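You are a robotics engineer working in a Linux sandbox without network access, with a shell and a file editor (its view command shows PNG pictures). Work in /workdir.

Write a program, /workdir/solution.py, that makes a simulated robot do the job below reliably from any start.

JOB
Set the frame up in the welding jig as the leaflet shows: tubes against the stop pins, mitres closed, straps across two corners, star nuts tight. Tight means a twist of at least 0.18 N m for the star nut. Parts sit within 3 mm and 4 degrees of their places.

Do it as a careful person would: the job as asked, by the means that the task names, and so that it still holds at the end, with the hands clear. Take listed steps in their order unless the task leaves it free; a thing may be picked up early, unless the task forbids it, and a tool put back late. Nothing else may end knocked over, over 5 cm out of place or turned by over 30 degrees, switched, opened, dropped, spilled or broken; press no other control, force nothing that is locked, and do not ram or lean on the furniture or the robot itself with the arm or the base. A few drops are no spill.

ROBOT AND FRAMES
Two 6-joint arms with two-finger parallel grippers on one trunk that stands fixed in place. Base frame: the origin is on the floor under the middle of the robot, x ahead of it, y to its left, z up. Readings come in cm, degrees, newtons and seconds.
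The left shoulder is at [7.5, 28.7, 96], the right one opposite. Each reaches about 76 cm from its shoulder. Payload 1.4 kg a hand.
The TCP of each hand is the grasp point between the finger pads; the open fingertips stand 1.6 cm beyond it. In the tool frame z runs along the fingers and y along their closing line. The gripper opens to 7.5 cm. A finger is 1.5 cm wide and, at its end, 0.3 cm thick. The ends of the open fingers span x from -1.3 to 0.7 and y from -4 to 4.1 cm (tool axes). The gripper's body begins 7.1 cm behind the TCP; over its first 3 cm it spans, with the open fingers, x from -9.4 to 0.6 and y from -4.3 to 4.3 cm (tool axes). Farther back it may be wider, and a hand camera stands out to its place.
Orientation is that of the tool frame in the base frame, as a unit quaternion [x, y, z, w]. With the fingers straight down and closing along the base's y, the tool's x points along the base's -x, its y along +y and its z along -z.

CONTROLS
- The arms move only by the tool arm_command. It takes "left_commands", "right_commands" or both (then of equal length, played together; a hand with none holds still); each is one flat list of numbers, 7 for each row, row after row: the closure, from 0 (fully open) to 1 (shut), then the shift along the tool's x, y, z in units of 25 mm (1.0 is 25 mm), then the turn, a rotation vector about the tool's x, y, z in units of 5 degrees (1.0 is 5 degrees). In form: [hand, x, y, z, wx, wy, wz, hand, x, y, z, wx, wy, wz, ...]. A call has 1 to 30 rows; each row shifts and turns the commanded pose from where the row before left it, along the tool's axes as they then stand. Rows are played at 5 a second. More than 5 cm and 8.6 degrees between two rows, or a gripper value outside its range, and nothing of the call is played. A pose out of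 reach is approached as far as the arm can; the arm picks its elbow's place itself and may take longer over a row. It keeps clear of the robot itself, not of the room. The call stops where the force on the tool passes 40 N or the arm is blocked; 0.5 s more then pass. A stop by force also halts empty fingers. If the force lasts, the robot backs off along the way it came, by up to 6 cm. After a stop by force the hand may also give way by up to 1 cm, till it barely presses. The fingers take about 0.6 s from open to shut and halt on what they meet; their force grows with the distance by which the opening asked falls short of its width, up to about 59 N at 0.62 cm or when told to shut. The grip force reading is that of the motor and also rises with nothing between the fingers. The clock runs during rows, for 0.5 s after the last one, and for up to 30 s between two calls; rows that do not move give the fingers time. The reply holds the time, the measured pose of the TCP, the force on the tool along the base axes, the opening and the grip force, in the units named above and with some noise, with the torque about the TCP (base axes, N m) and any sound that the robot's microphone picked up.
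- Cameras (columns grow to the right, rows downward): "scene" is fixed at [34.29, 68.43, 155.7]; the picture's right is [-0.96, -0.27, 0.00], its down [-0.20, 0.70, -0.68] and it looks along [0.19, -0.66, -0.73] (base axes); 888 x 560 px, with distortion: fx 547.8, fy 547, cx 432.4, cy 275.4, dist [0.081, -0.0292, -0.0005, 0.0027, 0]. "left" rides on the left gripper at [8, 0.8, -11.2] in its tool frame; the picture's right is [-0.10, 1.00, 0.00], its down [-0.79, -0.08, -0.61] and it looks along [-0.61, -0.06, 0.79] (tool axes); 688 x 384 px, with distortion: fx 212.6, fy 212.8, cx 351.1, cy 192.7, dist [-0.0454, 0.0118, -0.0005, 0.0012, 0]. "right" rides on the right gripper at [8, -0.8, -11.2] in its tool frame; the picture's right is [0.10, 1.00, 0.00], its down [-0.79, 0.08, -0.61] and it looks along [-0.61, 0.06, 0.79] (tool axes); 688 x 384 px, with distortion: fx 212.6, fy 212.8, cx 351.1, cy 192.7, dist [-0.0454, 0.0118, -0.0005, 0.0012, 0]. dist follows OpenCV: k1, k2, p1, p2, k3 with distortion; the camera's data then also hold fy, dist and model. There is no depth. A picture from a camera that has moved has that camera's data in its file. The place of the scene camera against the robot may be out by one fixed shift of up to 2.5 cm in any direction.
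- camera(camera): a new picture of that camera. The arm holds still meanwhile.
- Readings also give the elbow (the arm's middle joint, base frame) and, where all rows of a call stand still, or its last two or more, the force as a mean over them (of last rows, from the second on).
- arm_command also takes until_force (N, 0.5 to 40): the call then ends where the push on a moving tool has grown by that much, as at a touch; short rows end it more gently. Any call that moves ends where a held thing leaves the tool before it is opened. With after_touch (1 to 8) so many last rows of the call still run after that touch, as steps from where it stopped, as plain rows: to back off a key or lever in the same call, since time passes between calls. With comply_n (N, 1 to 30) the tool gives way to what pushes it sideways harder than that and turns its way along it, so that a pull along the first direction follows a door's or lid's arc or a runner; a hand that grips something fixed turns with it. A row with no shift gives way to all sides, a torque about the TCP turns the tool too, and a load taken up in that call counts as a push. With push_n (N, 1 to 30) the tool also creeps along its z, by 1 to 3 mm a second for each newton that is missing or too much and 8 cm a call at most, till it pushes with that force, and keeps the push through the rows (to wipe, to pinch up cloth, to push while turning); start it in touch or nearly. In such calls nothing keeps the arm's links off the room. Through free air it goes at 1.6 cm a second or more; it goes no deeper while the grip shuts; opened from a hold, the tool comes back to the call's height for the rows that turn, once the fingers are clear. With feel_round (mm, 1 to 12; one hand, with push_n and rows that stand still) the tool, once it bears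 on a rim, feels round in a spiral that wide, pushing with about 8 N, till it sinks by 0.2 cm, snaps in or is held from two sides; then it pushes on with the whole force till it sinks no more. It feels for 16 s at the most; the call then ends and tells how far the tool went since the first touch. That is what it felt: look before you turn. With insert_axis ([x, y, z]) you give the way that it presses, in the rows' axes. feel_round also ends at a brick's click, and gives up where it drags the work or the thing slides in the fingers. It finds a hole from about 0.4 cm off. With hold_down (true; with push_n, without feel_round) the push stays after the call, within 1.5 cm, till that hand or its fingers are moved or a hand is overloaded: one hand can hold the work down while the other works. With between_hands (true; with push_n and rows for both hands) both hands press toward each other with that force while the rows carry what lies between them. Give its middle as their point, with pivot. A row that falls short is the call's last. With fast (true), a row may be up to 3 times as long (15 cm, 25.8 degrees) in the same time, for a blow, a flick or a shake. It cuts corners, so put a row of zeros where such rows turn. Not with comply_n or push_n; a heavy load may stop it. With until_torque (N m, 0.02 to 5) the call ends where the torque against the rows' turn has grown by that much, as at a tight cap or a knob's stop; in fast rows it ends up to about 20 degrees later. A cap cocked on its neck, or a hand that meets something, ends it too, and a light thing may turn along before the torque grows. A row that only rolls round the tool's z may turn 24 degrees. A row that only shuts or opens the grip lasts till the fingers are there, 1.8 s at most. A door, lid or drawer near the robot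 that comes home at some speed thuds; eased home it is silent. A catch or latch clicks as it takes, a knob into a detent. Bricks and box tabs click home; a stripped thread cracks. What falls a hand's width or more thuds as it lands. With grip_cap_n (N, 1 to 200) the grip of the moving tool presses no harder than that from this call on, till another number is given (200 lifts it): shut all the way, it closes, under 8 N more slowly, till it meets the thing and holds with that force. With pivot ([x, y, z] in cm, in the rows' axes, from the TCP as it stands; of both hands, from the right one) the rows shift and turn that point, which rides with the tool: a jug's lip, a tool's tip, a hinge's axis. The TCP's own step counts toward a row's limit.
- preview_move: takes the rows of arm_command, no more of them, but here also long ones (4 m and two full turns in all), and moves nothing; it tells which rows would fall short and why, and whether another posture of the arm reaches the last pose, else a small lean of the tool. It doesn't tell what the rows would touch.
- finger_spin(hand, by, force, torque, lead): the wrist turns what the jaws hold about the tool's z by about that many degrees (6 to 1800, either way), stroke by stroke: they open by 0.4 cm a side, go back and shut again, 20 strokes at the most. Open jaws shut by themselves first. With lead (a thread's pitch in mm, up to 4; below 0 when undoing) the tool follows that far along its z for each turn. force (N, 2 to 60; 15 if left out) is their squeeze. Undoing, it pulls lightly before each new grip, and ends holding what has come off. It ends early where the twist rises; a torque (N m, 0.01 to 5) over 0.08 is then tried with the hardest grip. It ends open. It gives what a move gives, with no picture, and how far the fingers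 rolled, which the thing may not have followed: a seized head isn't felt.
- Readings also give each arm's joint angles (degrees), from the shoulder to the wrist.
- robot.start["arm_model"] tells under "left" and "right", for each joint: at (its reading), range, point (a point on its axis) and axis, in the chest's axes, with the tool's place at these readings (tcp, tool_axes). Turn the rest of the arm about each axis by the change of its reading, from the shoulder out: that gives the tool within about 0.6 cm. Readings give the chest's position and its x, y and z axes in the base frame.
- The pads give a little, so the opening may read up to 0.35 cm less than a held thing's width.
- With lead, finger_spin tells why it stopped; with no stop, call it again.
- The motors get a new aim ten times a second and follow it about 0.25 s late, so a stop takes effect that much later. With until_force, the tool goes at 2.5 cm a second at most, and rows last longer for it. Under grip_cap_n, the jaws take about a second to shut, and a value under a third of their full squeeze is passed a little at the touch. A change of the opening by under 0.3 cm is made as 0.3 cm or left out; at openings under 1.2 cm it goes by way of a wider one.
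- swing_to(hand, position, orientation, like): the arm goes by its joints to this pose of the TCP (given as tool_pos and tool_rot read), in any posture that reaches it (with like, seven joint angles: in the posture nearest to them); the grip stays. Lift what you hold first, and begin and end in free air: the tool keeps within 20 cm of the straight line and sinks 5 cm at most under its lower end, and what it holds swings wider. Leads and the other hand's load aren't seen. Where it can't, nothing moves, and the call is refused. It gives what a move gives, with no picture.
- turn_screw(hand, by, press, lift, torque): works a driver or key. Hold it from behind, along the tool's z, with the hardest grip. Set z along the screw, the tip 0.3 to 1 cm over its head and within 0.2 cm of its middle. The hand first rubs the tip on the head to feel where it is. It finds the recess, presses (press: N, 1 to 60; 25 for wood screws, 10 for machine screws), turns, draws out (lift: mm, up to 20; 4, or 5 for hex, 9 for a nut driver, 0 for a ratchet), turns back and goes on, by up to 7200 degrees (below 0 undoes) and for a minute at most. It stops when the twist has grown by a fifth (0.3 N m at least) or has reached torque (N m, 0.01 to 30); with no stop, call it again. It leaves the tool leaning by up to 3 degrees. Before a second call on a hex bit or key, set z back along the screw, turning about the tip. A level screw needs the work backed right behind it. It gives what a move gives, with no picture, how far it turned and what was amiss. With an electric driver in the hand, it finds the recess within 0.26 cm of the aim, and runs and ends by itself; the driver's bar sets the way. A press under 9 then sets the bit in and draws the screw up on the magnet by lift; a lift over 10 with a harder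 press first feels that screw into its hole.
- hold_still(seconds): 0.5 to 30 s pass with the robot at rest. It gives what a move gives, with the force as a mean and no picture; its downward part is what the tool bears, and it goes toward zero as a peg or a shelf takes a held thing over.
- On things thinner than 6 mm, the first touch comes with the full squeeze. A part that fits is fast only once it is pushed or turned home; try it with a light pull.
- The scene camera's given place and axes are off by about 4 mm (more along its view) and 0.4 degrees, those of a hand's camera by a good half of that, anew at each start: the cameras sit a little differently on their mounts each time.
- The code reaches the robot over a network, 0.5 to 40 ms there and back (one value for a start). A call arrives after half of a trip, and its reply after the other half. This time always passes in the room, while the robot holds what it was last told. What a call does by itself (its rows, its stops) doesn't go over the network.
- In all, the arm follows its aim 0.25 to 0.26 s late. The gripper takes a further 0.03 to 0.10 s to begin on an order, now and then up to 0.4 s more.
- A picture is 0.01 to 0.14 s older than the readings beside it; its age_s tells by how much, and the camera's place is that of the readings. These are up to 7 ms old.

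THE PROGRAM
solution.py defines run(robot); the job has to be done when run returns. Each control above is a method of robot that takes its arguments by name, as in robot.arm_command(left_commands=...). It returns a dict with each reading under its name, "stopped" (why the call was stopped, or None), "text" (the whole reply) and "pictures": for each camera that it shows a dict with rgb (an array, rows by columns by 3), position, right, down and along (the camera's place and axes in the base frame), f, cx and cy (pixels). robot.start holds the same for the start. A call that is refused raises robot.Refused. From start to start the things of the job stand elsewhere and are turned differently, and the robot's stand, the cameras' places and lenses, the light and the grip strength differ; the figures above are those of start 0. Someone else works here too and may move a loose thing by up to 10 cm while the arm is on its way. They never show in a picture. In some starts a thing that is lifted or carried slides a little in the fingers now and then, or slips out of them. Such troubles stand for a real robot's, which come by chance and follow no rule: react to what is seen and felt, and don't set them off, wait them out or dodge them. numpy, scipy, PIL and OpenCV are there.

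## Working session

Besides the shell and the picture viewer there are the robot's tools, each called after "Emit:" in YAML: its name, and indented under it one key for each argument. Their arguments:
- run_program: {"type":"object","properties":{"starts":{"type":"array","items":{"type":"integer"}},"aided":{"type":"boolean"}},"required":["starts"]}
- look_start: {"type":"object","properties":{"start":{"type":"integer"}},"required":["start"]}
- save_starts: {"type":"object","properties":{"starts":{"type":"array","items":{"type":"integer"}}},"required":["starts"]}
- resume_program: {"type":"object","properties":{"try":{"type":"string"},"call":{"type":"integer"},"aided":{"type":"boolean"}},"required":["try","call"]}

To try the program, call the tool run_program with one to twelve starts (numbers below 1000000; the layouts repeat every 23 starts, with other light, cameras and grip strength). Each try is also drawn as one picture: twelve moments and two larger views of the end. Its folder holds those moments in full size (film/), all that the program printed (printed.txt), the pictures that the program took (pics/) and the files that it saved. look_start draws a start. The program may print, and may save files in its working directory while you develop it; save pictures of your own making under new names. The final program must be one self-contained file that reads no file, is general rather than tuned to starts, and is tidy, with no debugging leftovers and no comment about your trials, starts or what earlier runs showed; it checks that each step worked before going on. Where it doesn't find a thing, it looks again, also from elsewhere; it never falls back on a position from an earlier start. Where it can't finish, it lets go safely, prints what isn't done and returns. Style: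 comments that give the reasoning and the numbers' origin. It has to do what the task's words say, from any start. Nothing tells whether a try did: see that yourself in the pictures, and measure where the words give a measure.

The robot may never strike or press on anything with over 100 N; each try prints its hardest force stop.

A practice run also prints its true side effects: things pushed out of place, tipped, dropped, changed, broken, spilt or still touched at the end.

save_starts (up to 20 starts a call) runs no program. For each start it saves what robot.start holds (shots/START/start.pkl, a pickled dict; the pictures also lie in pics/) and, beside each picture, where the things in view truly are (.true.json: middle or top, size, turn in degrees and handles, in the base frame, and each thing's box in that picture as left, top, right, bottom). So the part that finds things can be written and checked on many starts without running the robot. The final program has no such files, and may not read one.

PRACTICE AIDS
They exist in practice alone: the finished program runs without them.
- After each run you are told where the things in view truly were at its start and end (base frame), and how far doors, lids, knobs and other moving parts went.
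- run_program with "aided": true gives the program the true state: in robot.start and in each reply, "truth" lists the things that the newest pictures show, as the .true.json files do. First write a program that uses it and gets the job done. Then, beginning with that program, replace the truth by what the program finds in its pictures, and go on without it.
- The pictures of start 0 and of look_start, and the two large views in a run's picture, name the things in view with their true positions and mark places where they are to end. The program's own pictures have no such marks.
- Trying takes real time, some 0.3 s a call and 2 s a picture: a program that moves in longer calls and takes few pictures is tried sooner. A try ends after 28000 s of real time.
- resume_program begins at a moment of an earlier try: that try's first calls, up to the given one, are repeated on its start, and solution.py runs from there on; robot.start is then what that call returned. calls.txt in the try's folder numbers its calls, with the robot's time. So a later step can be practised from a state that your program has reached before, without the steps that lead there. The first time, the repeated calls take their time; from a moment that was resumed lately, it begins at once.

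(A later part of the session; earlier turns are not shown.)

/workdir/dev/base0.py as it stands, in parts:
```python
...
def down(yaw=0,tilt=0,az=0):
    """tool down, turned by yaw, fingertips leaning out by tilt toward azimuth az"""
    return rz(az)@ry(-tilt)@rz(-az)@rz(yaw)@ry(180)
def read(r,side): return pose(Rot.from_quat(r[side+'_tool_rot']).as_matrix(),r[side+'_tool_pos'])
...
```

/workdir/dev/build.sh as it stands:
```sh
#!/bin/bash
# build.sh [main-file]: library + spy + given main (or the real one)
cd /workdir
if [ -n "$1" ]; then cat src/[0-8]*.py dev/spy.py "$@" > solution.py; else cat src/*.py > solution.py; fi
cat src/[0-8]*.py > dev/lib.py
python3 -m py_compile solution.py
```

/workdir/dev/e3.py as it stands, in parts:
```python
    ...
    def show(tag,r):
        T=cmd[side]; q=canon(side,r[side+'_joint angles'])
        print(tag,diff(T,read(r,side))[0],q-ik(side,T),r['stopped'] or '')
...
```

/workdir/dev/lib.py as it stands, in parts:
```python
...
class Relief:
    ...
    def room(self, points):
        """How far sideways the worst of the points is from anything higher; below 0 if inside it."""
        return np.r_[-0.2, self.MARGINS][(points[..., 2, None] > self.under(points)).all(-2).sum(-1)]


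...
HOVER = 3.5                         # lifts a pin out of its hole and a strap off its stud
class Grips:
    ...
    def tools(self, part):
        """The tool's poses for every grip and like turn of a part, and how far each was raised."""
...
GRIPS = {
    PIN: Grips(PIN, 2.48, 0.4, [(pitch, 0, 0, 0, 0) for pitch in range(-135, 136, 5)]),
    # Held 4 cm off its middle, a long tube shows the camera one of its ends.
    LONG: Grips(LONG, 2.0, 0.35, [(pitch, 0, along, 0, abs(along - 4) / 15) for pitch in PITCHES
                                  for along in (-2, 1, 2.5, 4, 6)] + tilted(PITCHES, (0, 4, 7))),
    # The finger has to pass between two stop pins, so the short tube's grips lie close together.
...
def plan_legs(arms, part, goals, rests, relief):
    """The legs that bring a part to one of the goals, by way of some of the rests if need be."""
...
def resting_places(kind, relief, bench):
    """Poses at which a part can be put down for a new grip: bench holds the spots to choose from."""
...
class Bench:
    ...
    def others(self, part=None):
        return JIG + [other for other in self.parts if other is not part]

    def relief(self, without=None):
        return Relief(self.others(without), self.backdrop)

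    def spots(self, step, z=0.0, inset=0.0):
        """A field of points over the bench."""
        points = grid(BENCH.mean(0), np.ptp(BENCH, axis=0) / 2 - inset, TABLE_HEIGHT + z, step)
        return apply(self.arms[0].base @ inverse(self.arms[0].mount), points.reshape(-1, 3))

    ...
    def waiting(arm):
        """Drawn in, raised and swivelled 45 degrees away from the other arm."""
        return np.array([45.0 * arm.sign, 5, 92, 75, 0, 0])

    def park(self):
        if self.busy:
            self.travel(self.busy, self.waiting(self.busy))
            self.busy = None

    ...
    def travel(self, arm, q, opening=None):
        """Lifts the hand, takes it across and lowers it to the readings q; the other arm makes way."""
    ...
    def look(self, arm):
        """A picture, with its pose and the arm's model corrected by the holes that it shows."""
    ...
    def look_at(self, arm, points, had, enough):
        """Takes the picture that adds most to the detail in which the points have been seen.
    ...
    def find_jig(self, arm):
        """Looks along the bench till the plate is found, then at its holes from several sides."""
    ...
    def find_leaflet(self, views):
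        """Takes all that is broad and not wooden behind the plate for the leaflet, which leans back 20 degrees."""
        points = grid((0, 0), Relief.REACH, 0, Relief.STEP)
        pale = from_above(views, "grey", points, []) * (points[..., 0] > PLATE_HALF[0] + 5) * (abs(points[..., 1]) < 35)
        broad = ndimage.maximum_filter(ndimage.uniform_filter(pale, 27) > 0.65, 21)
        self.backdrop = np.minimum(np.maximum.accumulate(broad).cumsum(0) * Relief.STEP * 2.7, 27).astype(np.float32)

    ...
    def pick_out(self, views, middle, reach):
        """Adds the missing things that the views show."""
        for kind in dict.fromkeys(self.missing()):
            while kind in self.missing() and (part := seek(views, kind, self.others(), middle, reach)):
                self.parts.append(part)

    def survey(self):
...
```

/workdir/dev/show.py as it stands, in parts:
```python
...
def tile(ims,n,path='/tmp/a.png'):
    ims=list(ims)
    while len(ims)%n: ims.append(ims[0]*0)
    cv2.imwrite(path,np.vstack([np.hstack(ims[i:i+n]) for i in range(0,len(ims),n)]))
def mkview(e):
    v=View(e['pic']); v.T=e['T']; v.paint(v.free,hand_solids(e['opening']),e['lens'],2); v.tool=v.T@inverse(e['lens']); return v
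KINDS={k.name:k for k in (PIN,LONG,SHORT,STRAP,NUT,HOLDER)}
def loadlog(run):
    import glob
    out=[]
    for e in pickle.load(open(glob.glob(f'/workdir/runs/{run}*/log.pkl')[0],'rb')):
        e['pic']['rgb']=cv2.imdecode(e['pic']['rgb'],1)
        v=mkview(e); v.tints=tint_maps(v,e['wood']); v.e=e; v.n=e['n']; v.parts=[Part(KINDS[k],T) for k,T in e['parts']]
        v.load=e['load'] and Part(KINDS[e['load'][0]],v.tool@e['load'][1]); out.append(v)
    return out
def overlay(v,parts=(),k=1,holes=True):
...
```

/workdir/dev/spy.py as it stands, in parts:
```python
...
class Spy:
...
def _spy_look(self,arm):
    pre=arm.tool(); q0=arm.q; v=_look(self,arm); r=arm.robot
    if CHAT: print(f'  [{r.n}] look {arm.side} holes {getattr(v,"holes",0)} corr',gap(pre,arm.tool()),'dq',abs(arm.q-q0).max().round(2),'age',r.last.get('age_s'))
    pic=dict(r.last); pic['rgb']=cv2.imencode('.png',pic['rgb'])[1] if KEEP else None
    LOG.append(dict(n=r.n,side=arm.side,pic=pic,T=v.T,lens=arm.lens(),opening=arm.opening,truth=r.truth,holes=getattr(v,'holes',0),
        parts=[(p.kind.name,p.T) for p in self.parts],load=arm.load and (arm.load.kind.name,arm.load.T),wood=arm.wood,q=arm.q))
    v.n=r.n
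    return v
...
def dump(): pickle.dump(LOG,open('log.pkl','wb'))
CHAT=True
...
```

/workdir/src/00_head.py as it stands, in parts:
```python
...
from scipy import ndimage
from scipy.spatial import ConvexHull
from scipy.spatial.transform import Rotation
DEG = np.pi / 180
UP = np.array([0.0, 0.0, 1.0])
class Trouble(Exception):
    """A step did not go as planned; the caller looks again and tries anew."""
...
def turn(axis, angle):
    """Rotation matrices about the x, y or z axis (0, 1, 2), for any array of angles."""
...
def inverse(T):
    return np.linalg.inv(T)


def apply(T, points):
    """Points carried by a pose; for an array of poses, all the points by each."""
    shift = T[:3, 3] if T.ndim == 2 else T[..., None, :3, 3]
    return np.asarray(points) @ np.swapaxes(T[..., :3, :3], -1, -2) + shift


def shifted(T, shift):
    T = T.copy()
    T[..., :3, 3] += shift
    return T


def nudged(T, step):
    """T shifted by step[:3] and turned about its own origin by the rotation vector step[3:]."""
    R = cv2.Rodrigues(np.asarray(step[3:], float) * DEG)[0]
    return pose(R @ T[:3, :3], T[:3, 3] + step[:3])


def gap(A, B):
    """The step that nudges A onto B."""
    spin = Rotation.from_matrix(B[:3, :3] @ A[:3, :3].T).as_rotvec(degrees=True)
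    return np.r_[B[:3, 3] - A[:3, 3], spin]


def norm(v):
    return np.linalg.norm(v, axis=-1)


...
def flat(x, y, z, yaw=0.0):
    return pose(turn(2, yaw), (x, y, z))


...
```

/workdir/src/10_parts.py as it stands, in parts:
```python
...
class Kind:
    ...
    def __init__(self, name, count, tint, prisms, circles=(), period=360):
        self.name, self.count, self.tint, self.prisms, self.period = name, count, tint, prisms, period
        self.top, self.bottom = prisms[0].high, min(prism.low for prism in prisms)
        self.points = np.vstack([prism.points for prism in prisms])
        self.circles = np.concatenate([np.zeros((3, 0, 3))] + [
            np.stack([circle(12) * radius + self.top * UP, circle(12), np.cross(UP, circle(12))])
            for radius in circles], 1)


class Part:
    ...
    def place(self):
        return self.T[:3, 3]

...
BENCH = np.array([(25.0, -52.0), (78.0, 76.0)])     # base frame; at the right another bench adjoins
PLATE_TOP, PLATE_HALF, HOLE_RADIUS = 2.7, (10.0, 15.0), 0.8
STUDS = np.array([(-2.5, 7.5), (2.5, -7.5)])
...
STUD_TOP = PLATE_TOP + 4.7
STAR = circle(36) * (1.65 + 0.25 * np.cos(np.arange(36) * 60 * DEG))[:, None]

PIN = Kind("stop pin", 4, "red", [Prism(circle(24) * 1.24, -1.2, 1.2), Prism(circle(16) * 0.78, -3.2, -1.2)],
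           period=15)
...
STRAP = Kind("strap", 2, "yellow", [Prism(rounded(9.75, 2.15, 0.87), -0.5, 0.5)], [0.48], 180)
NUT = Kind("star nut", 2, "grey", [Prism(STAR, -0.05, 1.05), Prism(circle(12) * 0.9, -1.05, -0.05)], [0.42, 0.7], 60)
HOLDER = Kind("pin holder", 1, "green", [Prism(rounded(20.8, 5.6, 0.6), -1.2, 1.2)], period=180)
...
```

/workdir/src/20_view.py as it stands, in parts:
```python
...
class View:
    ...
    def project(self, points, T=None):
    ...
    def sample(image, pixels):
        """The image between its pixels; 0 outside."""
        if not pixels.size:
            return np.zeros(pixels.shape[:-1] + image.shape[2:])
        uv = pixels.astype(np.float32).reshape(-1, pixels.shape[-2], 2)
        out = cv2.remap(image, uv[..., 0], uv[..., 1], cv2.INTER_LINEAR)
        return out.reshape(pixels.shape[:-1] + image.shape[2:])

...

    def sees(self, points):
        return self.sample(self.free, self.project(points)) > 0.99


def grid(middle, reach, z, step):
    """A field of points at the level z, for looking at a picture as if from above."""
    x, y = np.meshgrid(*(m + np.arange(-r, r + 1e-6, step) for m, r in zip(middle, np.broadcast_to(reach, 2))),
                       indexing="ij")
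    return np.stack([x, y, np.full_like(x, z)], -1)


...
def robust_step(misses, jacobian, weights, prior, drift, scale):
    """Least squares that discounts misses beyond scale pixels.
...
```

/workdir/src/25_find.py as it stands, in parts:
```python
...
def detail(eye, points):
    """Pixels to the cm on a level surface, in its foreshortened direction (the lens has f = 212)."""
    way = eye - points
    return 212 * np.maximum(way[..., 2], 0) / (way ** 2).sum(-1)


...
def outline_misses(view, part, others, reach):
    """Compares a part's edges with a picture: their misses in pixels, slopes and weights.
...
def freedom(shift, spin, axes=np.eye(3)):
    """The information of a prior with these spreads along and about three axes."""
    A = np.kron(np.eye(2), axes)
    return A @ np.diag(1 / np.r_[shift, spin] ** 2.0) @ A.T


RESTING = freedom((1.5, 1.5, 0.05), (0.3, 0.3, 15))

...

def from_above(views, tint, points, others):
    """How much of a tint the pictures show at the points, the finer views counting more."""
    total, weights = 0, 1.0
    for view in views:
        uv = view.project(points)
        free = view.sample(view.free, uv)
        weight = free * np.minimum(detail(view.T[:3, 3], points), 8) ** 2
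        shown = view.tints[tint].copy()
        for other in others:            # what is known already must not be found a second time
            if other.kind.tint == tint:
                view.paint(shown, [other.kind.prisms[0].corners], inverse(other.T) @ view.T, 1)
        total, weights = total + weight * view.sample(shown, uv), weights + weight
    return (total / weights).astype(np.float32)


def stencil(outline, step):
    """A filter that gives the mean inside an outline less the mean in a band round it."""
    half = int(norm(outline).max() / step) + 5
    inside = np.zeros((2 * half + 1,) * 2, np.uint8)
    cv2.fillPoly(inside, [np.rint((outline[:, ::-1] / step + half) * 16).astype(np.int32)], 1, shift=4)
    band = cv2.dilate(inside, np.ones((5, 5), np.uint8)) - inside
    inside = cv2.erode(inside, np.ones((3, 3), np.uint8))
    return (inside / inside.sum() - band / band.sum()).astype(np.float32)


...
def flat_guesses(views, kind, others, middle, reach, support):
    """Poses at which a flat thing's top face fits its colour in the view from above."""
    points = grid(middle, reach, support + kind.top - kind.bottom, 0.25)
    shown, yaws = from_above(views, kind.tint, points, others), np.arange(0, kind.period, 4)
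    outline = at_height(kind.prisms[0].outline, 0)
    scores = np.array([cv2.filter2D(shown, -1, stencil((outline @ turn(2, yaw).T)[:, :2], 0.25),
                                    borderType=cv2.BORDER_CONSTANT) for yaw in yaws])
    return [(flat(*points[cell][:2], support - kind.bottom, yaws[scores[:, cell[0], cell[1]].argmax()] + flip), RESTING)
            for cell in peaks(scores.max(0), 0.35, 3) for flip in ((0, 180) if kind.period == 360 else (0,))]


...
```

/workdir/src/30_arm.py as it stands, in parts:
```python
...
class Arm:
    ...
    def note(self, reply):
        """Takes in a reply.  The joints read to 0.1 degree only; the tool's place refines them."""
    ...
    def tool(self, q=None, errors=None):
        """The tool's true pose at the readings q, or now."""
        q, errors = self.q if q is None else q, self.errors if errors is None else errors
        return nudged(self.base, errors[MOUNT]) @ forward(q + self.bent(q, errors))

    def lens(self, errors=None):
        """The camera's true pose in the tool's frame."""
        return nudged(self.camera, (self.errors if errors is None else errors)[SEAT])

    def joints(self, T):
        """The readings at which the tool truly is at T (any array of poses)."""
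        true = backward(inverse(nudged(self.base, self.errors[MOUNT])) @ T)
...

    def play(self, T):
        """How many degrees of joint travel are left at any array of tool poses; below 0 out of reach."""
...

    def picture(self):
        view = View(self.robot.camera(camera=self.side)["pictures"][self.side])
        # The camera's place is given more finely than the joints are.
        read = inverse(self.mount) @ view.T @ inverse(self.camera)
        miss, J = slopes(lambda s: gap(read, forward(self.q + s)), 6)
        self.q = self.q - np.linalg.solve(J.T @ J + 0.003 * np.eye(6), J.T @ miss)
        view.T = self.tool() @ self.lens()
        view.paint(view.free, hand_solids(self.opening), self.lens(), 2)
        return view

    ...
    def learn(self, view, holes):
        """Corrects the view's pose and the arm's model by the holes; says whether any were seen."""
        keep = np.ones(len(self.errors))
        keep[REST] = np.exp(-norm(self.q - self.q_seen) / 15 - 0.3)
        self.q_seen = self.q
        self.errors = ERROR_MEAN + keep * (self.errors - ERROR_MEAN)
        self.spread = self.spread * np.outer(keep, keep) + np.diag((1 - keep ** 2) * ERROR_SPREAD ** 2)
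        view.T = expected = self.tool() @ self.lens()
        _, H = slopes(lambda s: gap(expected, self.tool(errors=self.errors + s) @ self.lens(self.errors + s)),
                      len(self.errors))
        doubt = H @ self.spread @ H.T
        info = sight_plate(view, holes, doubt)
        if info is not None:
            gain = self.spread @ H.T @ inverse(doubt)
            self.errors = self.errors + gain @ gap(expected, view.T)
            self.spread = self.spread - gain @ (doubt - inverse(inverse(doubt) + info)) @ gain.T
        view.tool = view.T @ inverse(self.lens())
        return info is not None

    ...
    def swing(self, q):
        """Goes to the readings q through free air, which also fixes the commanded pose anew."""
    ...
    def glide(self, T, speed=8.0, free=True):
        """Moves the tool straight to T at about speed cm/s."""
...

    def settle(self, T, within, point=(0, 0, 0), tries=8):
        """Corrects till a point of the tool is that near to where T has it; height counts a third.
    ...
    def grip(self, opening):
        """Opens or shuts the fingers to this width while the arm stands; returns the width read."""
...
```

View /tmp/a.png

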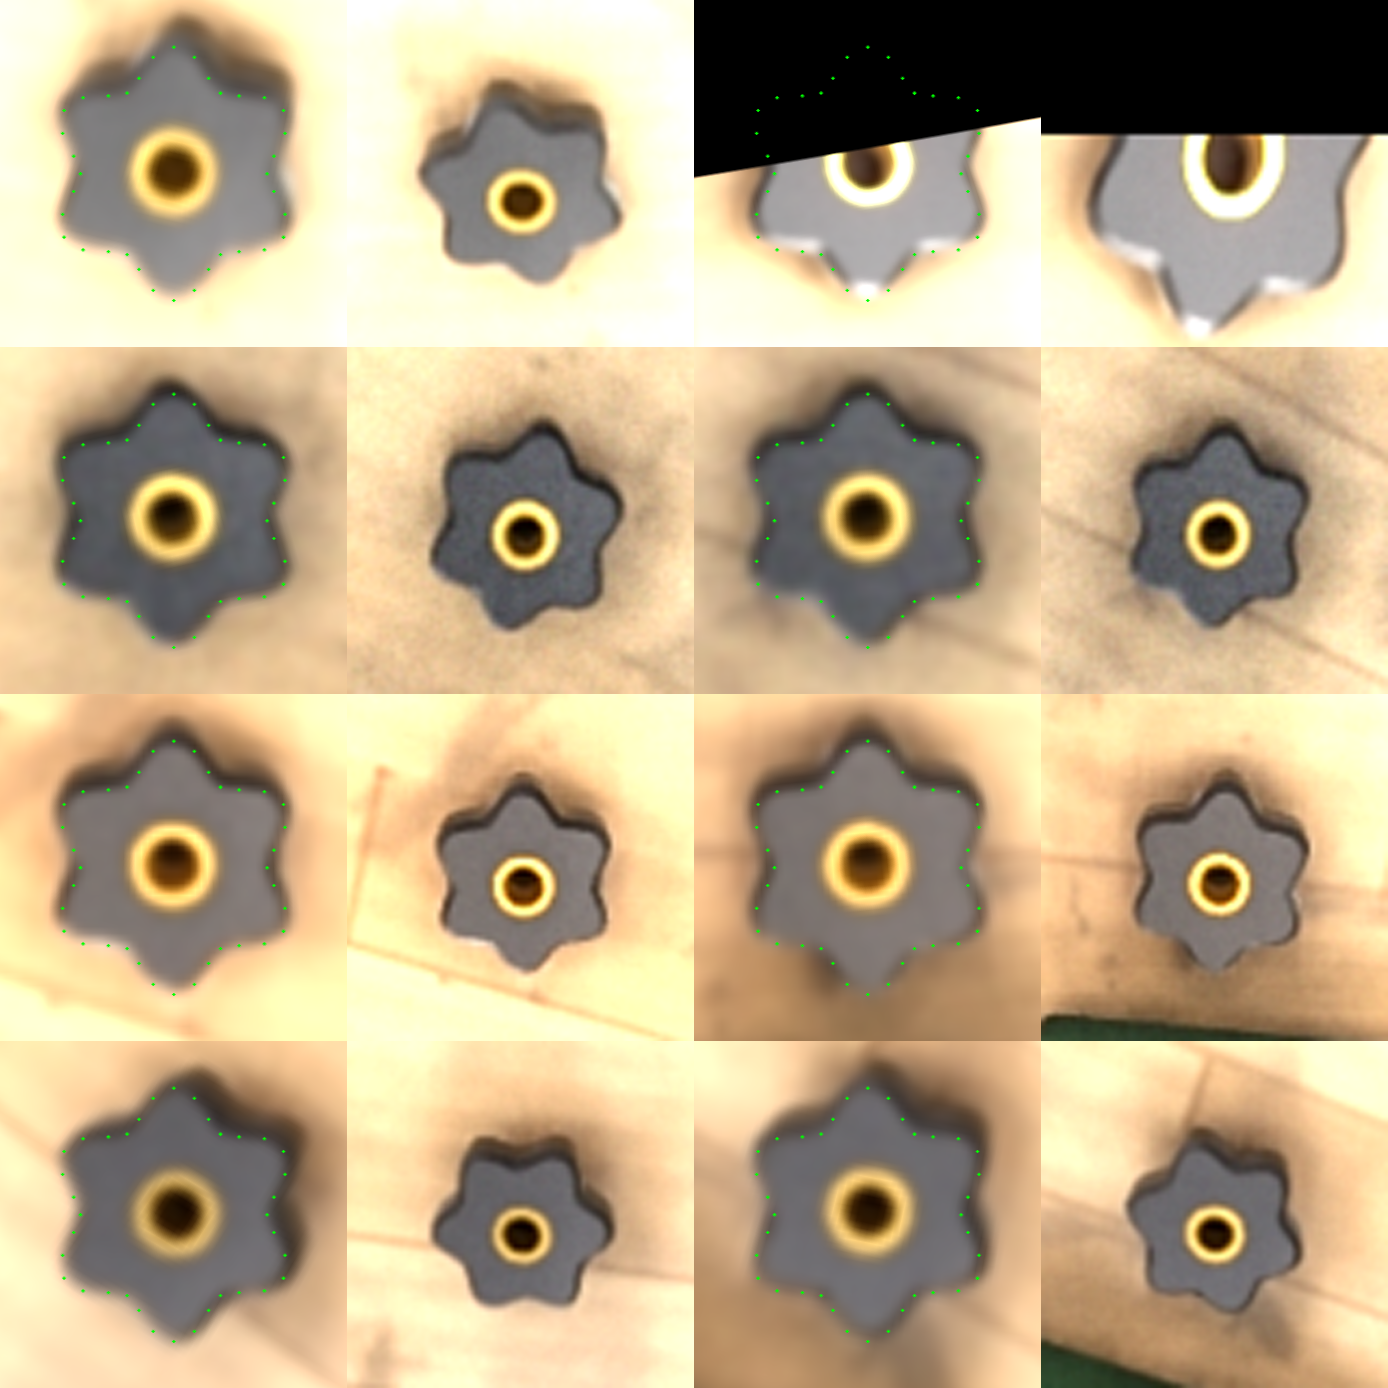

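```bash
cd /workdir; python3 - <<'E'
p='src/10_parts.py'; s=open(p).read()
s=s.replace("(1.65 + 0.25 * np.cos","(1.67 + 0.22 * np.cos").replace("[0.42, 0.7], 60)","[0.38, 0.66], 60)").replace("PLATE_TOP, PLATE_HALF, HOLE_RADIUS = 2.7,","PLATE_TOP, PLATE_HALF, HOLE_RADIUS = 2.55,")
open(p,'w').write(s)
p='src/00_head.py'; s=open(p).read()
s=s.replace("from scipy.spatial import ConvexHull","from scipy.linalg import block_diag\nfrom scipy.spatial import ConvexHull")
open(p,'w').write(s)

p='src/30_arm.py'; s=open(p).read()
a=s.index("        # The camera's place is given more finely"); b=s.index("        view.T = self.tool() @ self.lens()\n        view.paint")
s=s[:a]+s[b:]
s=s.replace('''        view.tool = view.T @ inverse(self.lens())
''','''        view.tool, view.doubt = view.T @ inverse(self.lens()), H @ self.spread @ H.T
''')
open(p,'w').write(s)

p='src/20_view.py'; s=open(p).read()
s=s.replace('''    def sees(self, points):
        return self.sample(self.free, self.project(points)) > 0.99
''','''    def sees(self, points):
        return self.sample(self.free, self.project(points)) > 0.99

    def doubt_at(self, point):
        """The covariance with which the error of the camera's pose displaces a point."""
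        lever = np.c_[np.eye(3), np.cross(np.eye(3), point - self.T[:3, 3]).T * DEG]
        return lever @ self.doubt @ lever.T + 0.02 ** 2 * np.eye(3)
''')
open(p,'w').write(s)

p='src/25_find.py'; s=open(p).read()
a=s.index("RESTING = freedom"); b=s.index("def from_above")
s=s[:a]+'''RESTING = freedom((1.5, 1.5, 0.03), (0.3, 0.3, 15))


def fit_part(views, part, others, prior=RESTING, reaches=(6, 4, 2.5, 2)):
    """The part, moved onto its edges in the pictures; each may show it displaced by its own doubt.

    Its fit is the share of the edges in sight that are found, its seen how many are in sight,
    and its apparent pose the one in the last picture.
    """
    T, offsets = part.T, np.zeros((len(views), 3))
    prior = block_diag(prior, *(inverse(view.doubt_at(part.place)) for view in views))
    for reach in reaches:
        misses, J, weights = zip(*(outline_misses(view, Part(part.kind, shifted(T, offset)), others, reach)
                                   for view, offset in zip(views, offsets)))
        step, _, agree = robust_step(np.concatenate(misses), np.c_[np.vstack(J), block_diag(*(j[:, :3] for j in J))],
                                     np.concatenate(weights), prior, np.r_[gap(part.T, T), offsets.ravel()], reach / 2)
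        T, offsets = nudged(T, step[:6]), offsets + step[6:].reshape(-1, 3)
    fitted = Part(part.kind, T)
    fitted.seen, fitted.apparent = len(agree), shifted(T, offsets[-1])
    fitted.fit = agree.sum() / max(len(agree), 0.4 * len(part.kind.prisms[0].outline))
    return fitted


'''+s[b:]
s=s.replace('''        weight = free * np.minimum(detail(view.T[:3, 3], points), 8) ** 2
''','''        # A pixel's width and the doubt of the camera's pose both blur the place.
        blur = 1 / np.clip(detail(view.T[:3, 3], points), 0.01, 8) ** 2 + np.trace(view.doubt_at(points.mean((0, 1)))) / 3
        weight = free / blur
''')
s=s.replace('''def stencil(outline, step):
    """A filter that gives the mean inside an outline less the mean in a band round it."""''','''def stencil(outline, step, bore=0.0):
    """A filter that gives the mean inside an outline less the mean in a band round it and in its bore."""''')
s=s.replace('''    inside = cv2.erode(inside, np.ones((3, 3), np.uint8))
    return (inside / inside.sum() - band / band.sum()).astype(np.float32)
''','''    radii = norm(grid((0, 0), half, 0, 1)) * step
    inside = cv2.erode(inside, np.ones((3, 3), np.uint8)) * (radii >= 1.2 * bore)
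    band = band + 5 * (radii < 0.8 * bore)
    return (inside / inside.sum() - band / band.sum()).astype(np.float32)
''')
s=s.replace("stencil((outline @ turn(2, yaw).T)[:, :2], 0.25),","stencil((outline @ turn(2, yaw).T)[:, :2], 0.25, kind.bore),")
open(p,'w').write(s)
p='src/10_parts.py'; s=open(p).read()
s=s.replace('''        self.points = np.vstack([prism.points for prism in prisms])
''','''        self.points, self.bore = np.vstack([prism.points for prism in prisms]), max(circles, default=0)
''')
open(p,'w').write(s)
p='dev/spy.py'; s=open(p).read()
s=s.replace("wood=arm.wood,","wood=arm.wood,doubt=v.doubt,").replace("'dq',abs(arm.q-q0).max().round(2),'age',r.last.get('age_s')","'sd',np.sqrt(np.diag(v.doubt_at(arm.tool()[:3,3])))")
open(p,'w').write(s)
p='dev/show.py'; s=open(p).read()
s=s.replace("v.tool=v.T@inverse(e['lens']); return v","v.tool=v.T@inverse(e['lens']); v.doubt=e.get('doubt',np.eye(6)*.01); return v")
open(p,'w').write(s)
E
cat > src/60_hands.py <<'E'
# ---------------------------------------------------------------- taking and putting

class Hands(Bench):
    """Takes parts up and puts them down."""

    def sight(self, arm, part):
        """Looks at a part that the hand hovers over; returns it as the hand has to go for it."""
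        view = self.look(arm)
        seen = fit_part([view], part, self.others(part))
        print("   sight", part.kind.name, gap(part.T, seen.T), seen.apparent[2, 3] - seen.T[2, 3], round(seen.fit, 2), seen.seen)
        if seen.fit < 0.35:
            raise Trouble(f"the {part.kind.name} is not where it was")
        part.T = seen.T
        return Part(part.kind, seen.apparent)

    def inspect(self, arm):
        """Measures how the load sits in the fingers."""
        view, load = self.look(arm), arm.load
        if arm.opening < GRIPS[load.kind].width - 0.9:
            raise Trouble(f"the {load.kind.name} has slipped out")
        prior = freedom((0.3, 0.04, 0.15), (0.7, 4, 0.7), view.tool[:3, :3])
        view.doubt = np.zeros((6, 6))
        seen = fit_part([view], Part(load.kind, view.tool @ load.T), [], prior)
        T = inverse(view.tool) @ seen.T
        print("   inspect", gap(load.T, T), round(seen.fit, 2), seen.seen, arm.opening)
        load.T = T

    def take(self, arm, stop, grip):
        part, grips = stop.part, stop.grips
        like = stop.cost[self.arms.index(arm), grip].argmin()
        opening = grips.width + np.clip(0.3 + stop.room[grip, like], 0.6, 1.6)
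        self.travel(arm, arm.joints(shifted(stop.tools[grip, like], HOVER * UP)), opening)
        seen = self.sight(arm, part)
        T = grips.tools(seen)[0][grip, like]
        arm.settle(shifted(T, HOVER * UP), 0.2)
        arm.glide(T, 5)
        arm.settle(T, 0.15, tries=3)
        print("   at grip", gap(T, arm.tool()))
        arm.grip(0)
        print("   gripped", gap(T, arm.tool()), arm.opening, arm.reply[arm.side + "_gripper_force"])
        self.parts.remove(part)
        load = inverse(arm.tool()) @ seen.T
        load[1, 3] = 0
        arm.load = Part(part.kind, load)
        arm.glide(shifted(T, HOVER * UP), 5)
        self.inspect(arm)

    def bring(self, arm, stop, grip):
        """Carries the load over a stop; returns the pose that it is to take there."""
        planned = stop.tools[grip, stop.cost[self.arms.index(arm), grip].argmin()]
        goals = stop.part.T @ stop.grips.alike
        goal = goals[np.argmax(((planned @ arm.load.T)[:3, :3] * goals[:, :3, :3]).sum((1, 2)))]
        self.travel(arm, arm.joints(shifted(goal @ inverse(arm.load.T), HOVER * UP)))
        self.inspect(arm)
        return goal


E
cat > dev/g1.py <<'E'
PIN_GOALS=[flat(x,y,PLATE_TOP+1.2) for x,y in ((2.5,12.5),(-2.5,12.5),(-7.5,7.5),(-7.5,-7.5))]
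def state(a,goal,tag):
    r=a.reply; P=a.tool()@a.load.T; tip=apply(P,(0,0,a.load.kind.bottom))-apply(goal,(0,0,a.load.kind.bottom))
    print(f'   [{a.robot.n}]',tag,'tip',tip,'rot',gap(goal,P)[3:],'F',np.array(r[a.side+'_contact_force']),'M',np.array(r[a.side+'_ft_torque']),'open',a.opening,r['stopped'] or '')
def describe(b,leg):
    a,arm,g,c=leg; G=a.grips.poses[g]; out=f"{'LR'[arm]} {a.part.kind.name} p{np.degrees(np.arctan2(-G[2,0],-G[2,2])):.0f} t{a.grips.tilt[g]:.0f}"
    for s in (a,c):
        k=s.cost[arm,g].argmin(); T=s.tools[g,k]; out+=f" {s.part.place} lean{np.degrees(np.arccos(-T[2,2])):.0f} j{b.arms[arm].play(T):.0f} r{s.room[g,k]:.1f}"
    return out
def truth(a,name):
    print('   truth',[(t['centre'],t['yaw'],t['tilt']) for t in a.robot.truth if name in t['name'] and 'holder' not in t['name']])
def run(robot):
    global CHAT
    b=Hands(Spy(robot)); CHAT=False
    try:
        b.survey(); CHAT=True
        for p in b.parts: print(p.kind.name,p.place,round(p.fit,2),p.seen,round(p.T[2,2],2))
        goals=list(PIN_GOALS); done=[]
        for _ in range(5):
            if not goals: break
            best=(np.inf,)
            for p in b.parts:
                if p.kind is PIN and p not in done:
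                    rel=b.relief(p); c,legs=plan_legs(b.arms,p,goals,lambda:resting_places(PIN,rel,b.spots(6,0,5)),rel)
                    if c<best[0]: best=(c,legs)
            leg=best[1][0]; print('LEG',round(best[0],2),describe(b,leg)); a=b.arms[leg[1]]
            b.take(a,leg[0],leg[2]); goal=b.bring(a,leg[3],leg[2])
            at=lambda h:shifted(goal@inverse(a.load.T),h*UP)
            a.glide(at(2.4),5); b.inspect(a); a.settle(at(2.4),0.06,apply(a.load.T,(0,0,-3.2))); state(a,goal,'above')
            for h in (1.6,0.8,0,-0.5):
                a.glide(at(h),2.5,free=False); state(a,goal,f'to {h}')
            b.look(a); truth(a,'pin')
            a.grip(3.6); state(a,goal,'open'); a.load=None
            a.glide(shifted(a.tool(),4*UP)); p=Part(PIN,goal); b.parts.append(p); b.sight(a,p); truth(a,'pin')
            if len(best[1])==1: done.append(p); goals=[g for g in goals if norm(g[:3,3]-goal[:3,3])>1]
        b.park()
    finally: dump()
E
dev/build.sh dev/g1.py
```

```text
(no output)
```

Emit:
run_program:
  starts: [11]
  aided: true

```text
start 11: the program crashed; ended at 155 s after 72 calls; force stops 0; side effects: none; picture: runs/019_start11/film.png
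truly, at the start (base frame, cm): red stop pin middle [59.4, 9.4, 76.2], turned 171.0 degrees; red stop pin middle [62.9, 0.2, 76.2], turned -164.0 degrees; red stop pin middle [48.5, -5.7, 76.7], turned -90.0 degrees; red stop pin middle [58.2, -7.8, 76.2], turned -78.0 degrees; long mitred tube middle [59.6, 54.1, 75.0], turned 155.0 degrees; long mitred tube middle [45.4, 52.0, 75.0], turned -92.0 degrees; short mitred tube middle [30.9, 61.6, 75.0], turned 170.0 degrees; short mitred tube middle [35.6, 48.6, 75.0], turned -62.0 degrees; corner strap middle [30.0, 8.2, 74.5], turned 27.0 degrees; corner strap middle [40.9, 0.0, 74.5], turned -99.0 degrees; star nut middle [28.9, -6.3, 75.0], turned -148.0 degrees; star nut middle [42.0, -10.7, 75.0], turned 4.0 degrees; large gear wheel middle [42.5, -67.2, 74.8], turned -90.0 degrees; long gear shaft middle [51.5, -67.8, 78.3], turned -90.0 degrees
truly, at the end (base frame, cm): red stop pin middle [59.4, 9.4, 76.2], turned 171.0 degrees; red stop pin middle [62.9, 0.2, 76.2], turned -164.0 degrees; red stop pin middle [40.9, 38.2, 77.9], turned -90.0 degrees; red stop pin middle [58.2, -7.8, 76.2], turned -78.0 degrees; long mitred tube middle [59.6, 54.1, 75.0], turned 155.0 degrees; long mitred tube middle [45.4, 52.0, 75.0], turned -92.0 degrees; short mitred tube middle [30.9, 61.6, 75.0], turned 170.0 degrees; short mitred tube middle [35.6, 48.6, 75.0], turned -62.0 degrees; corner strap middle [30.0, 8.2, 74.5], turned 27.0 degrees; corner strap middle [40.9, 0.0, 74.5], turned -99.0 degrees; large gear wheel middle [42.5, -67.2, 74.8], turned -90.0 degrees; welding jig leaflet middle [79.0, 25.3, 87.3], turned -92.0 degrees; long gear shaft middle [51.5, -67.8, 78.3], turned -90.0 degrees; large gear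 wheel middle [42.5, -76.7, 74.8], turned -90.0 degrees; short gear shaft middle [51.5, -73.0, 77.5], turned -90.0 degrees; stop pin holder middle [48.5, -3.1, 75.2], turned -90.0 degrees
2.4
  [57] miss [-0.11  0.29 -0.4  -0.46  0.65  0.28] rows 23 peak [3.2 3.4 2.8 0.5 0.9 8.7]
  [58] look left holes 16 corr [ 0.23  0.05 -0.03  0.13 -0.4   0.03] sd [0.03 0.03 0.04]
   inspect [-0.02 -0.    0.   -0.   -0.29 -0.  ] 0.69 26 2.4
  [60] look left holes 16 corr [-0.03 -0.06 -0.01 -0.05  0.11 -0.02] sd [0.03 0.03 0.03]
   inspect [ 0.03  0.01 -0.01 -0.07  0.46 -0.01] 0.61 26 2.4
  [61] miss [-0.03  0.1   0.59 -0.78  0.27  0.16] rows 1 peak [0.3 0.1 0.3 0.4 0.4 0.2]
   [64] above tip [ 0.01 -0.07  2.35] rot [ 0.02  0.12 -0.14] F [-3.2 -0.5 -1.4] M [-0.04 -0.01  0.02] open 2.4 
   [65] to 1.6 tip [0.26 0.   2.05] rot [ 0.11 -0.47 -0.08] F [-2.1 -0.9 -0.9] M [ 0.01 -0.03 -0.02] open 2.4 
  [66] miss [-0.03 -1.12 -1.04  1.45 -0.04  0.  ] rows 3 peak [0.  0.5 0.4 0.7 0.  0. ]
   [66] to 0.8 tip [0.35 0.06 1.98] rot [ 0.17 -0.67 -0.04] F [0.8 0.  3.2] M [ 0.02 -0.01  0.03] open 2.4 
  [67] miss [ 0.05 -2.07 -1.05  2.14  0.06  0.1 ] rows 5 peak [0.  0.5 0.4 0.7 0.  0. ]
   [67] to 0 tip [0.38 0.09 1.87] rot [ 0.1  -0.95 -0.03] F [ 1.9 -0.1  7.6] M [-0.02 -0.05  0.  ] open 2.4 
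  [68] miss [-0.03 -2.58 -1.23  2.79  0.05 -0.  ] rows 5 peak [0.  0.6 0.3 0.7 0.  0. ]
   [68] to -0.5 tip [0.39 0.06 1.84] rot [ 0.12 -0.99 -0.01] F [-1.9 -0.7  6.7] M [-0.03 -0.03 -0.04] open 2.4 
  [69] look left holes 17 corr [-0.07 -0.08  0.1  -0.17  0.14 -0.02] sd [0.03 0.03 0.03]
   truth [([59.4, 9.4, 76.2], 171.0, 0), ([62.9, 0.2, 76.2], -164.0, 0), ([43.8, 38.0, 78.8], -166.0, 1), ([58.2, -7.8, 76.2], -78.0, 0)]
   [70] open tip [ 0.25 -0.09  2.12] rot [-0.06 -0.71 -0.11] F [-0.3 -0.5  0.4] M [0.04 0.02 0.02] open 3.6 
  [71] miss [-0.01  0.52 -1.46  1.09  0.    0.01] rows 3 peak [0.  1.3 1.6 2.8 0.  0. ]
  [72] look left holes 18 corr [ 0.1   0.09 -0.06  0.16 -0.21  0.04] sd [0.03 0.03 0.04]
   sight stop pin [0. 0. 0. 0. 0. 0.] 0.0 0.0 51
Traceback (most recent call last):
  File "solution.py", line 1380, in run
    a.glide(shifted(a.tool(),4*UP)); p=Part(PIN,goal); b.parts.append(p); b.sight(a,p); truth(a,'pin')
                                                                          ~~~~~~~^^^^^
  File "solution.py", line 1270, in sight
    raise Trouble(f"the {part.kind.name} is not where it was")
<run_path>.Trouble: the stop pin is not where it was
```

```bash
cd /workdir/dev; cat ../runs/019_start11/printed.txt | head -32; python3 - <<'E'
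from show import *
V=loadlog('019_start11')[-6:]
tile([overlay(v,([v.load] if v.load else [])+[p for p in v.parts if p.kind is PIN],3)[150:850,600:1500] for v in V],3)
E
```

```text
pin holder [  7.45 -28.62   1.21] 0.88 433 1.0
long tube [18.59 28.6   1.01] 0.93 376 1.0
long tube [ 4.41 26.43  1.03] 0.91 349 1.0
short tube [-5.43 23.09  1.01] 0.93 216 1.0
short tube [-10.02  36.15   0.99] 0.87 209 1.0
strap [-10.95 -17.31   0.46] 0.89 226 1.0
strap [ -0.14 -25.55   0.48] 0.85 202 1.0
star nut [  0.95 -36.24   1.08] 0.66 200 1.0
star nut [-12.13 -31.76   1.06] 0.63 240 1.0
stop pin [  7.49 -31.22   3.66] 0.83 205 1.0
stop pin [ 21.94 -25.31   3.13] 0.79 258 1.0
stop pin [ 18.4  -16.09   3.27] 0.8 261 1.0
stop pin [ 17.19 -33.3    3.19] 0.78 247 1.0
LEG 1.04 L stop pin p-10 t0 [  7.49 -31.22   3.66] lean10 j11 r2.2 [ 2.5  12.5   3.75] lean10 j28 r2.2
  [48] miss [ 0.12  0.09  0.98 -0.41 -0.61  0.3 ] rows 20 peak [4.3 1.4 0.  1.3 2.6 4.7]
  [49] miss [-0.18  0.04  0.86 -0.91  0.07 -0.27] rows 28 peak [3.8 3.1 3.  0.  0.6 5.3]
  [50] look left holes 3 corr [ 0.01  0.04  0.13 -0.02  0.01 -0.02] sd [0.07 0.08 0.14]
   sight stop pin [ 0.02 -0.15  0.    0.06 -0.06  2.04] 0.04053683825252019 0.84 51
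  [51] miss [ 0.15 -0.2   0.86  0.1   0.05  0.32] rows 1 peak [0.3 1.5 2.2 1.2 0.3 2.1]
  [53] miss [ 0.1   0.72 -1.01  0.58  0.03 -0.01] rows 4 peak [0.  0.3 2.2 2.4 0.  0. ]
   at grip [ 0.1   0.04 -0.11  0.06  0.16  0.11]
   gripped [ 0.07  0.04 -0.17  0.21  0.19  0.17] 2.4 51.8
  [55] miss [ 0.08 -0.46  1.67 -0.77 -0.27  0.12] rows 4 peak [0.  0.6 1.7 2.  0.  0.1]
  [56] look left holes 0 corr [ 0.01 -0.02 -0.   -0.03 -0.02  0.  ] sd [0.08 0.08 0.15]
   inspect [-0.04 -0.   -0.05  0.01 -0.57  0.  ] 0.68 26 2.4
  [57] miss [-0.11  0.29 -0.4  -0.46  0.65  0.28] rows 23 peak [3.2 3.4 2.8 0.5 0.9 8.7]
  [58] look left holes 16 corr [ 0.23  0.05 -0.03  0.13 -0.4   0.03] sd [0.03 0.03 0.04]
   inspect [-0.02 -0.    0.   -0.   -0.29 -0.  ] 0.69 26 2.4
  [60] look left holes 16 corr [-0.03 -0.06 -0.01 -0.05  0.11 -0.02] sd [0.03 0.03 0.03]
   inspect [ 0.03  0.01 -0.01 -0.07  0.46 -0.01] 0.61 26 2.4
  [61] miss [-0.03  0.1   0.59 -0.78  0.27  0.16] rows 1 peak [0.3 0.1 0.3 0.4 0.4 0.2]
   [64] above tip [ 0.01 -0.07  2.35] rot [ 0.02  0.12 -0.14] F [-3.2 -0.5 -1.4] M [-0.04 -0.01  0.02] open 2.4 
```

View /tmp/a.png

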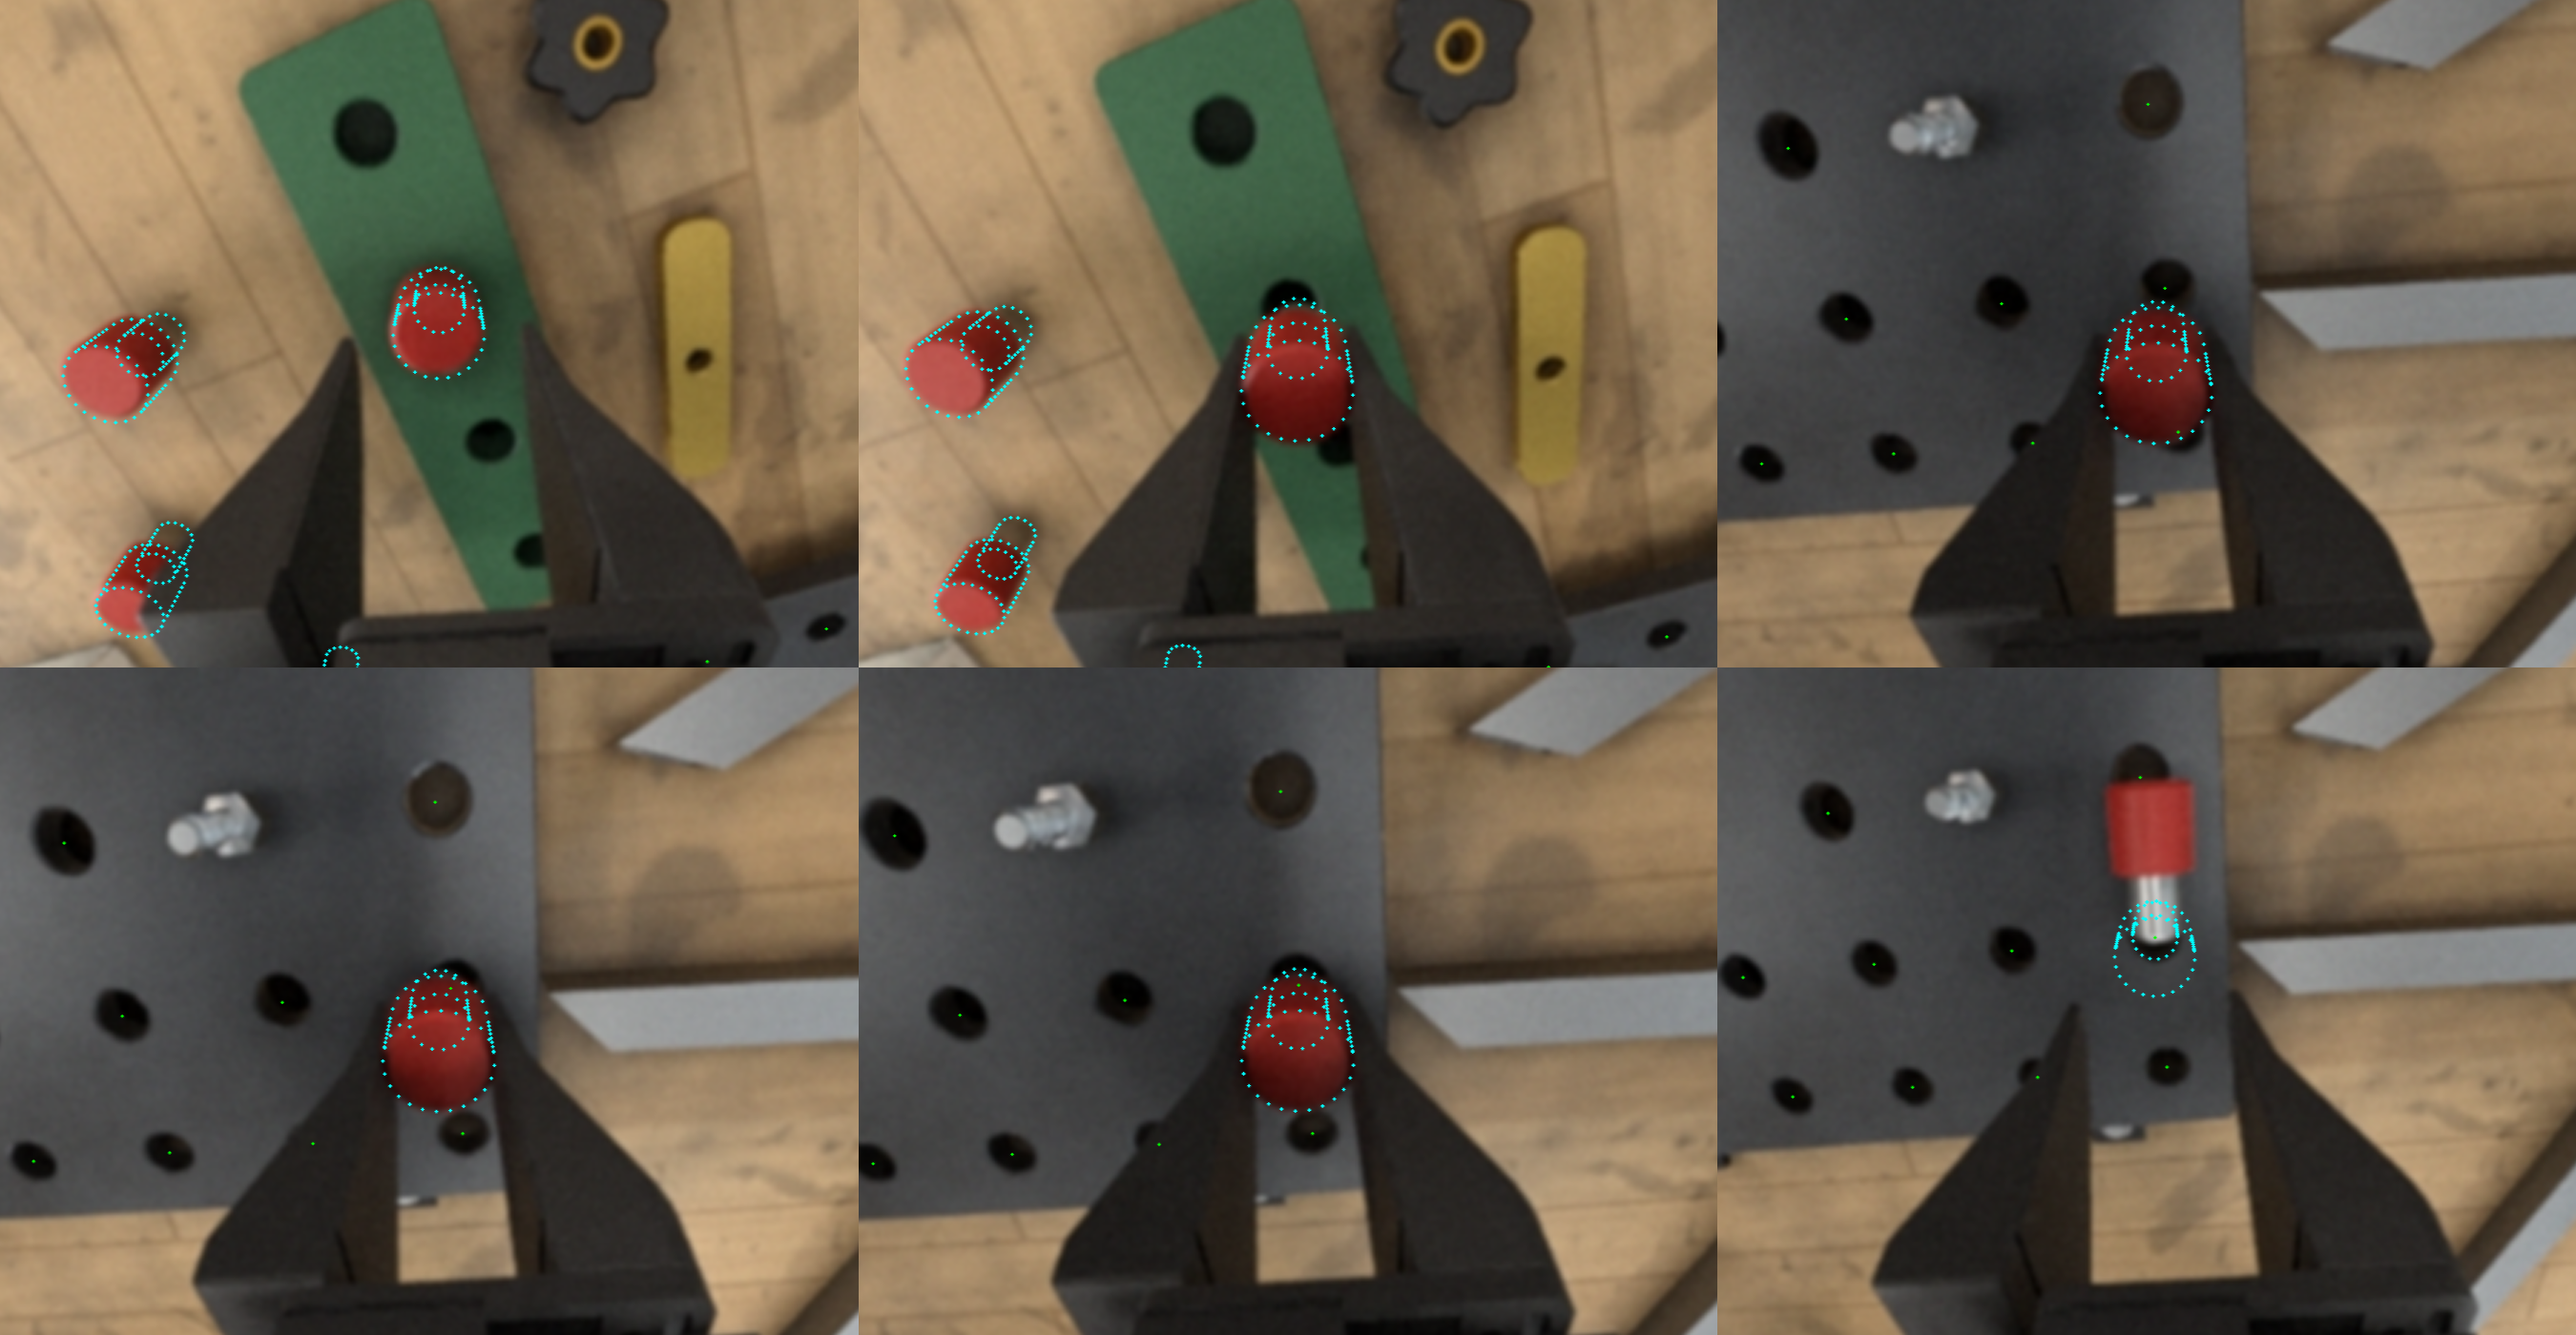

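```bash
cd /workdir; sed -i 's/HOLE_RADIUS = 2.55,/HOLE_RADIUS = 2.6,/' src/10_parts.py
python3 - <<'E'
s=open('dev/g1.py').read()
open('dev/h.py','w').write(s[:s.index('def run(robot)')]+'''
def quick(b,sides):
    global CHAT
    CHAT=False; views=[]
    for a in b.arms: a.swing(b.waiting(a))
    for a in b.arms: views+=b.find_jig(a)
    for a in b.arms:
        if a.side in sides:
            pts=b.spots(3,1.5,2); pts=pts[(a.sign*pts[:,1]>10)&(abs(pts[:,1])<52)]; had=np.zeros(len(pts))
            views+=[b.look_at(a,pts,had,5) for _ in range(3)]
    b.find_leaflet(views); b.pick_out(views,(5,0),(27,58))
def best_leg(b,kind,goals,done=()):
    best=(np.inf,)
    for p in b.parts:
        if p.kind is kind and p not in done:
            rel=b.relief(p); c,legs=plan_legs(b.arms,p,goals,lambda:resting_places(kind,rel,b.spots(6,0,5)),rel)
            if c<best[0]: best=(c,legs)
    print('LEG',round(best[0],2),len(best[1]),describe(b,best[1][0])); return best[1]
def raw(a,rows,**opt):
    t=a.reply['clock']; r=a.note(a.robot.arm_command(**{a.side+'_commands':list(map(float,np.ravel(rows)))},**opt)); a.aim=None
    print('   raw',opt.keys(),round(r['clock']-t,1),'s:',' / '.join(l for l in r['text'].split('\\n') if not l.startswith(('left_','right_','clock','chest','truth')))[:400])
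    return r
''')
E
cat > dev/g2.py <<'E'
def run(robot):
    global CHAT
    b=Hands(Spy(robot))
    try:
        quick(b,['right'])
        leg=best_leg(b,PIN,PIN_GOALS)[0]; a=b.arms[leg[1]]
        b.take(a,leg[0],leg[2]); goal=b.bring(a,leg[3],leg[2])
        for k,(hole,off) in enumerate([((2.5,12.5),(0,0)),((-2.5,12.5),(0.3,0)),((-7.5,7.5),(0,0.3)),((-7.5,-7.5),(0,0)),((2.5,2.5),(-0.3,0)),((2.5,2.5),(0,0))]):
            goal=goal.copy(); goal[:2,3]=hole
            at=lambda h:shifted(goal@inverse(a.load.T),(*off,h))
            b.travel(a,a.joints(at(3.5))); b.inspect(a); a.settle(at(3.5),0.1); state(a,goal,'hover')
            a.glide(at(2.2),3); state(a,goal,'above')
            axis=(a.tool()[:3,:3].T@-UP).round(3).tolist()
            raw(a,[[1,0,0,0,0,0,0]]*3,push_n=8,feel_round=5,insert_axis=axis); state(a,goal,'felt')
            b.look(a); state(a,goal,'seen'); print([t['centre'] for t in a.robot.truth if 'pin' in t['name'] and t['centre'][2]>76.75])
            a.glide(at(3.5),5); state(a,goal,'out')
    finally: dump()
E
dev/build.sh dev/h.py dev/g2.py
```

```text
(no output)
```

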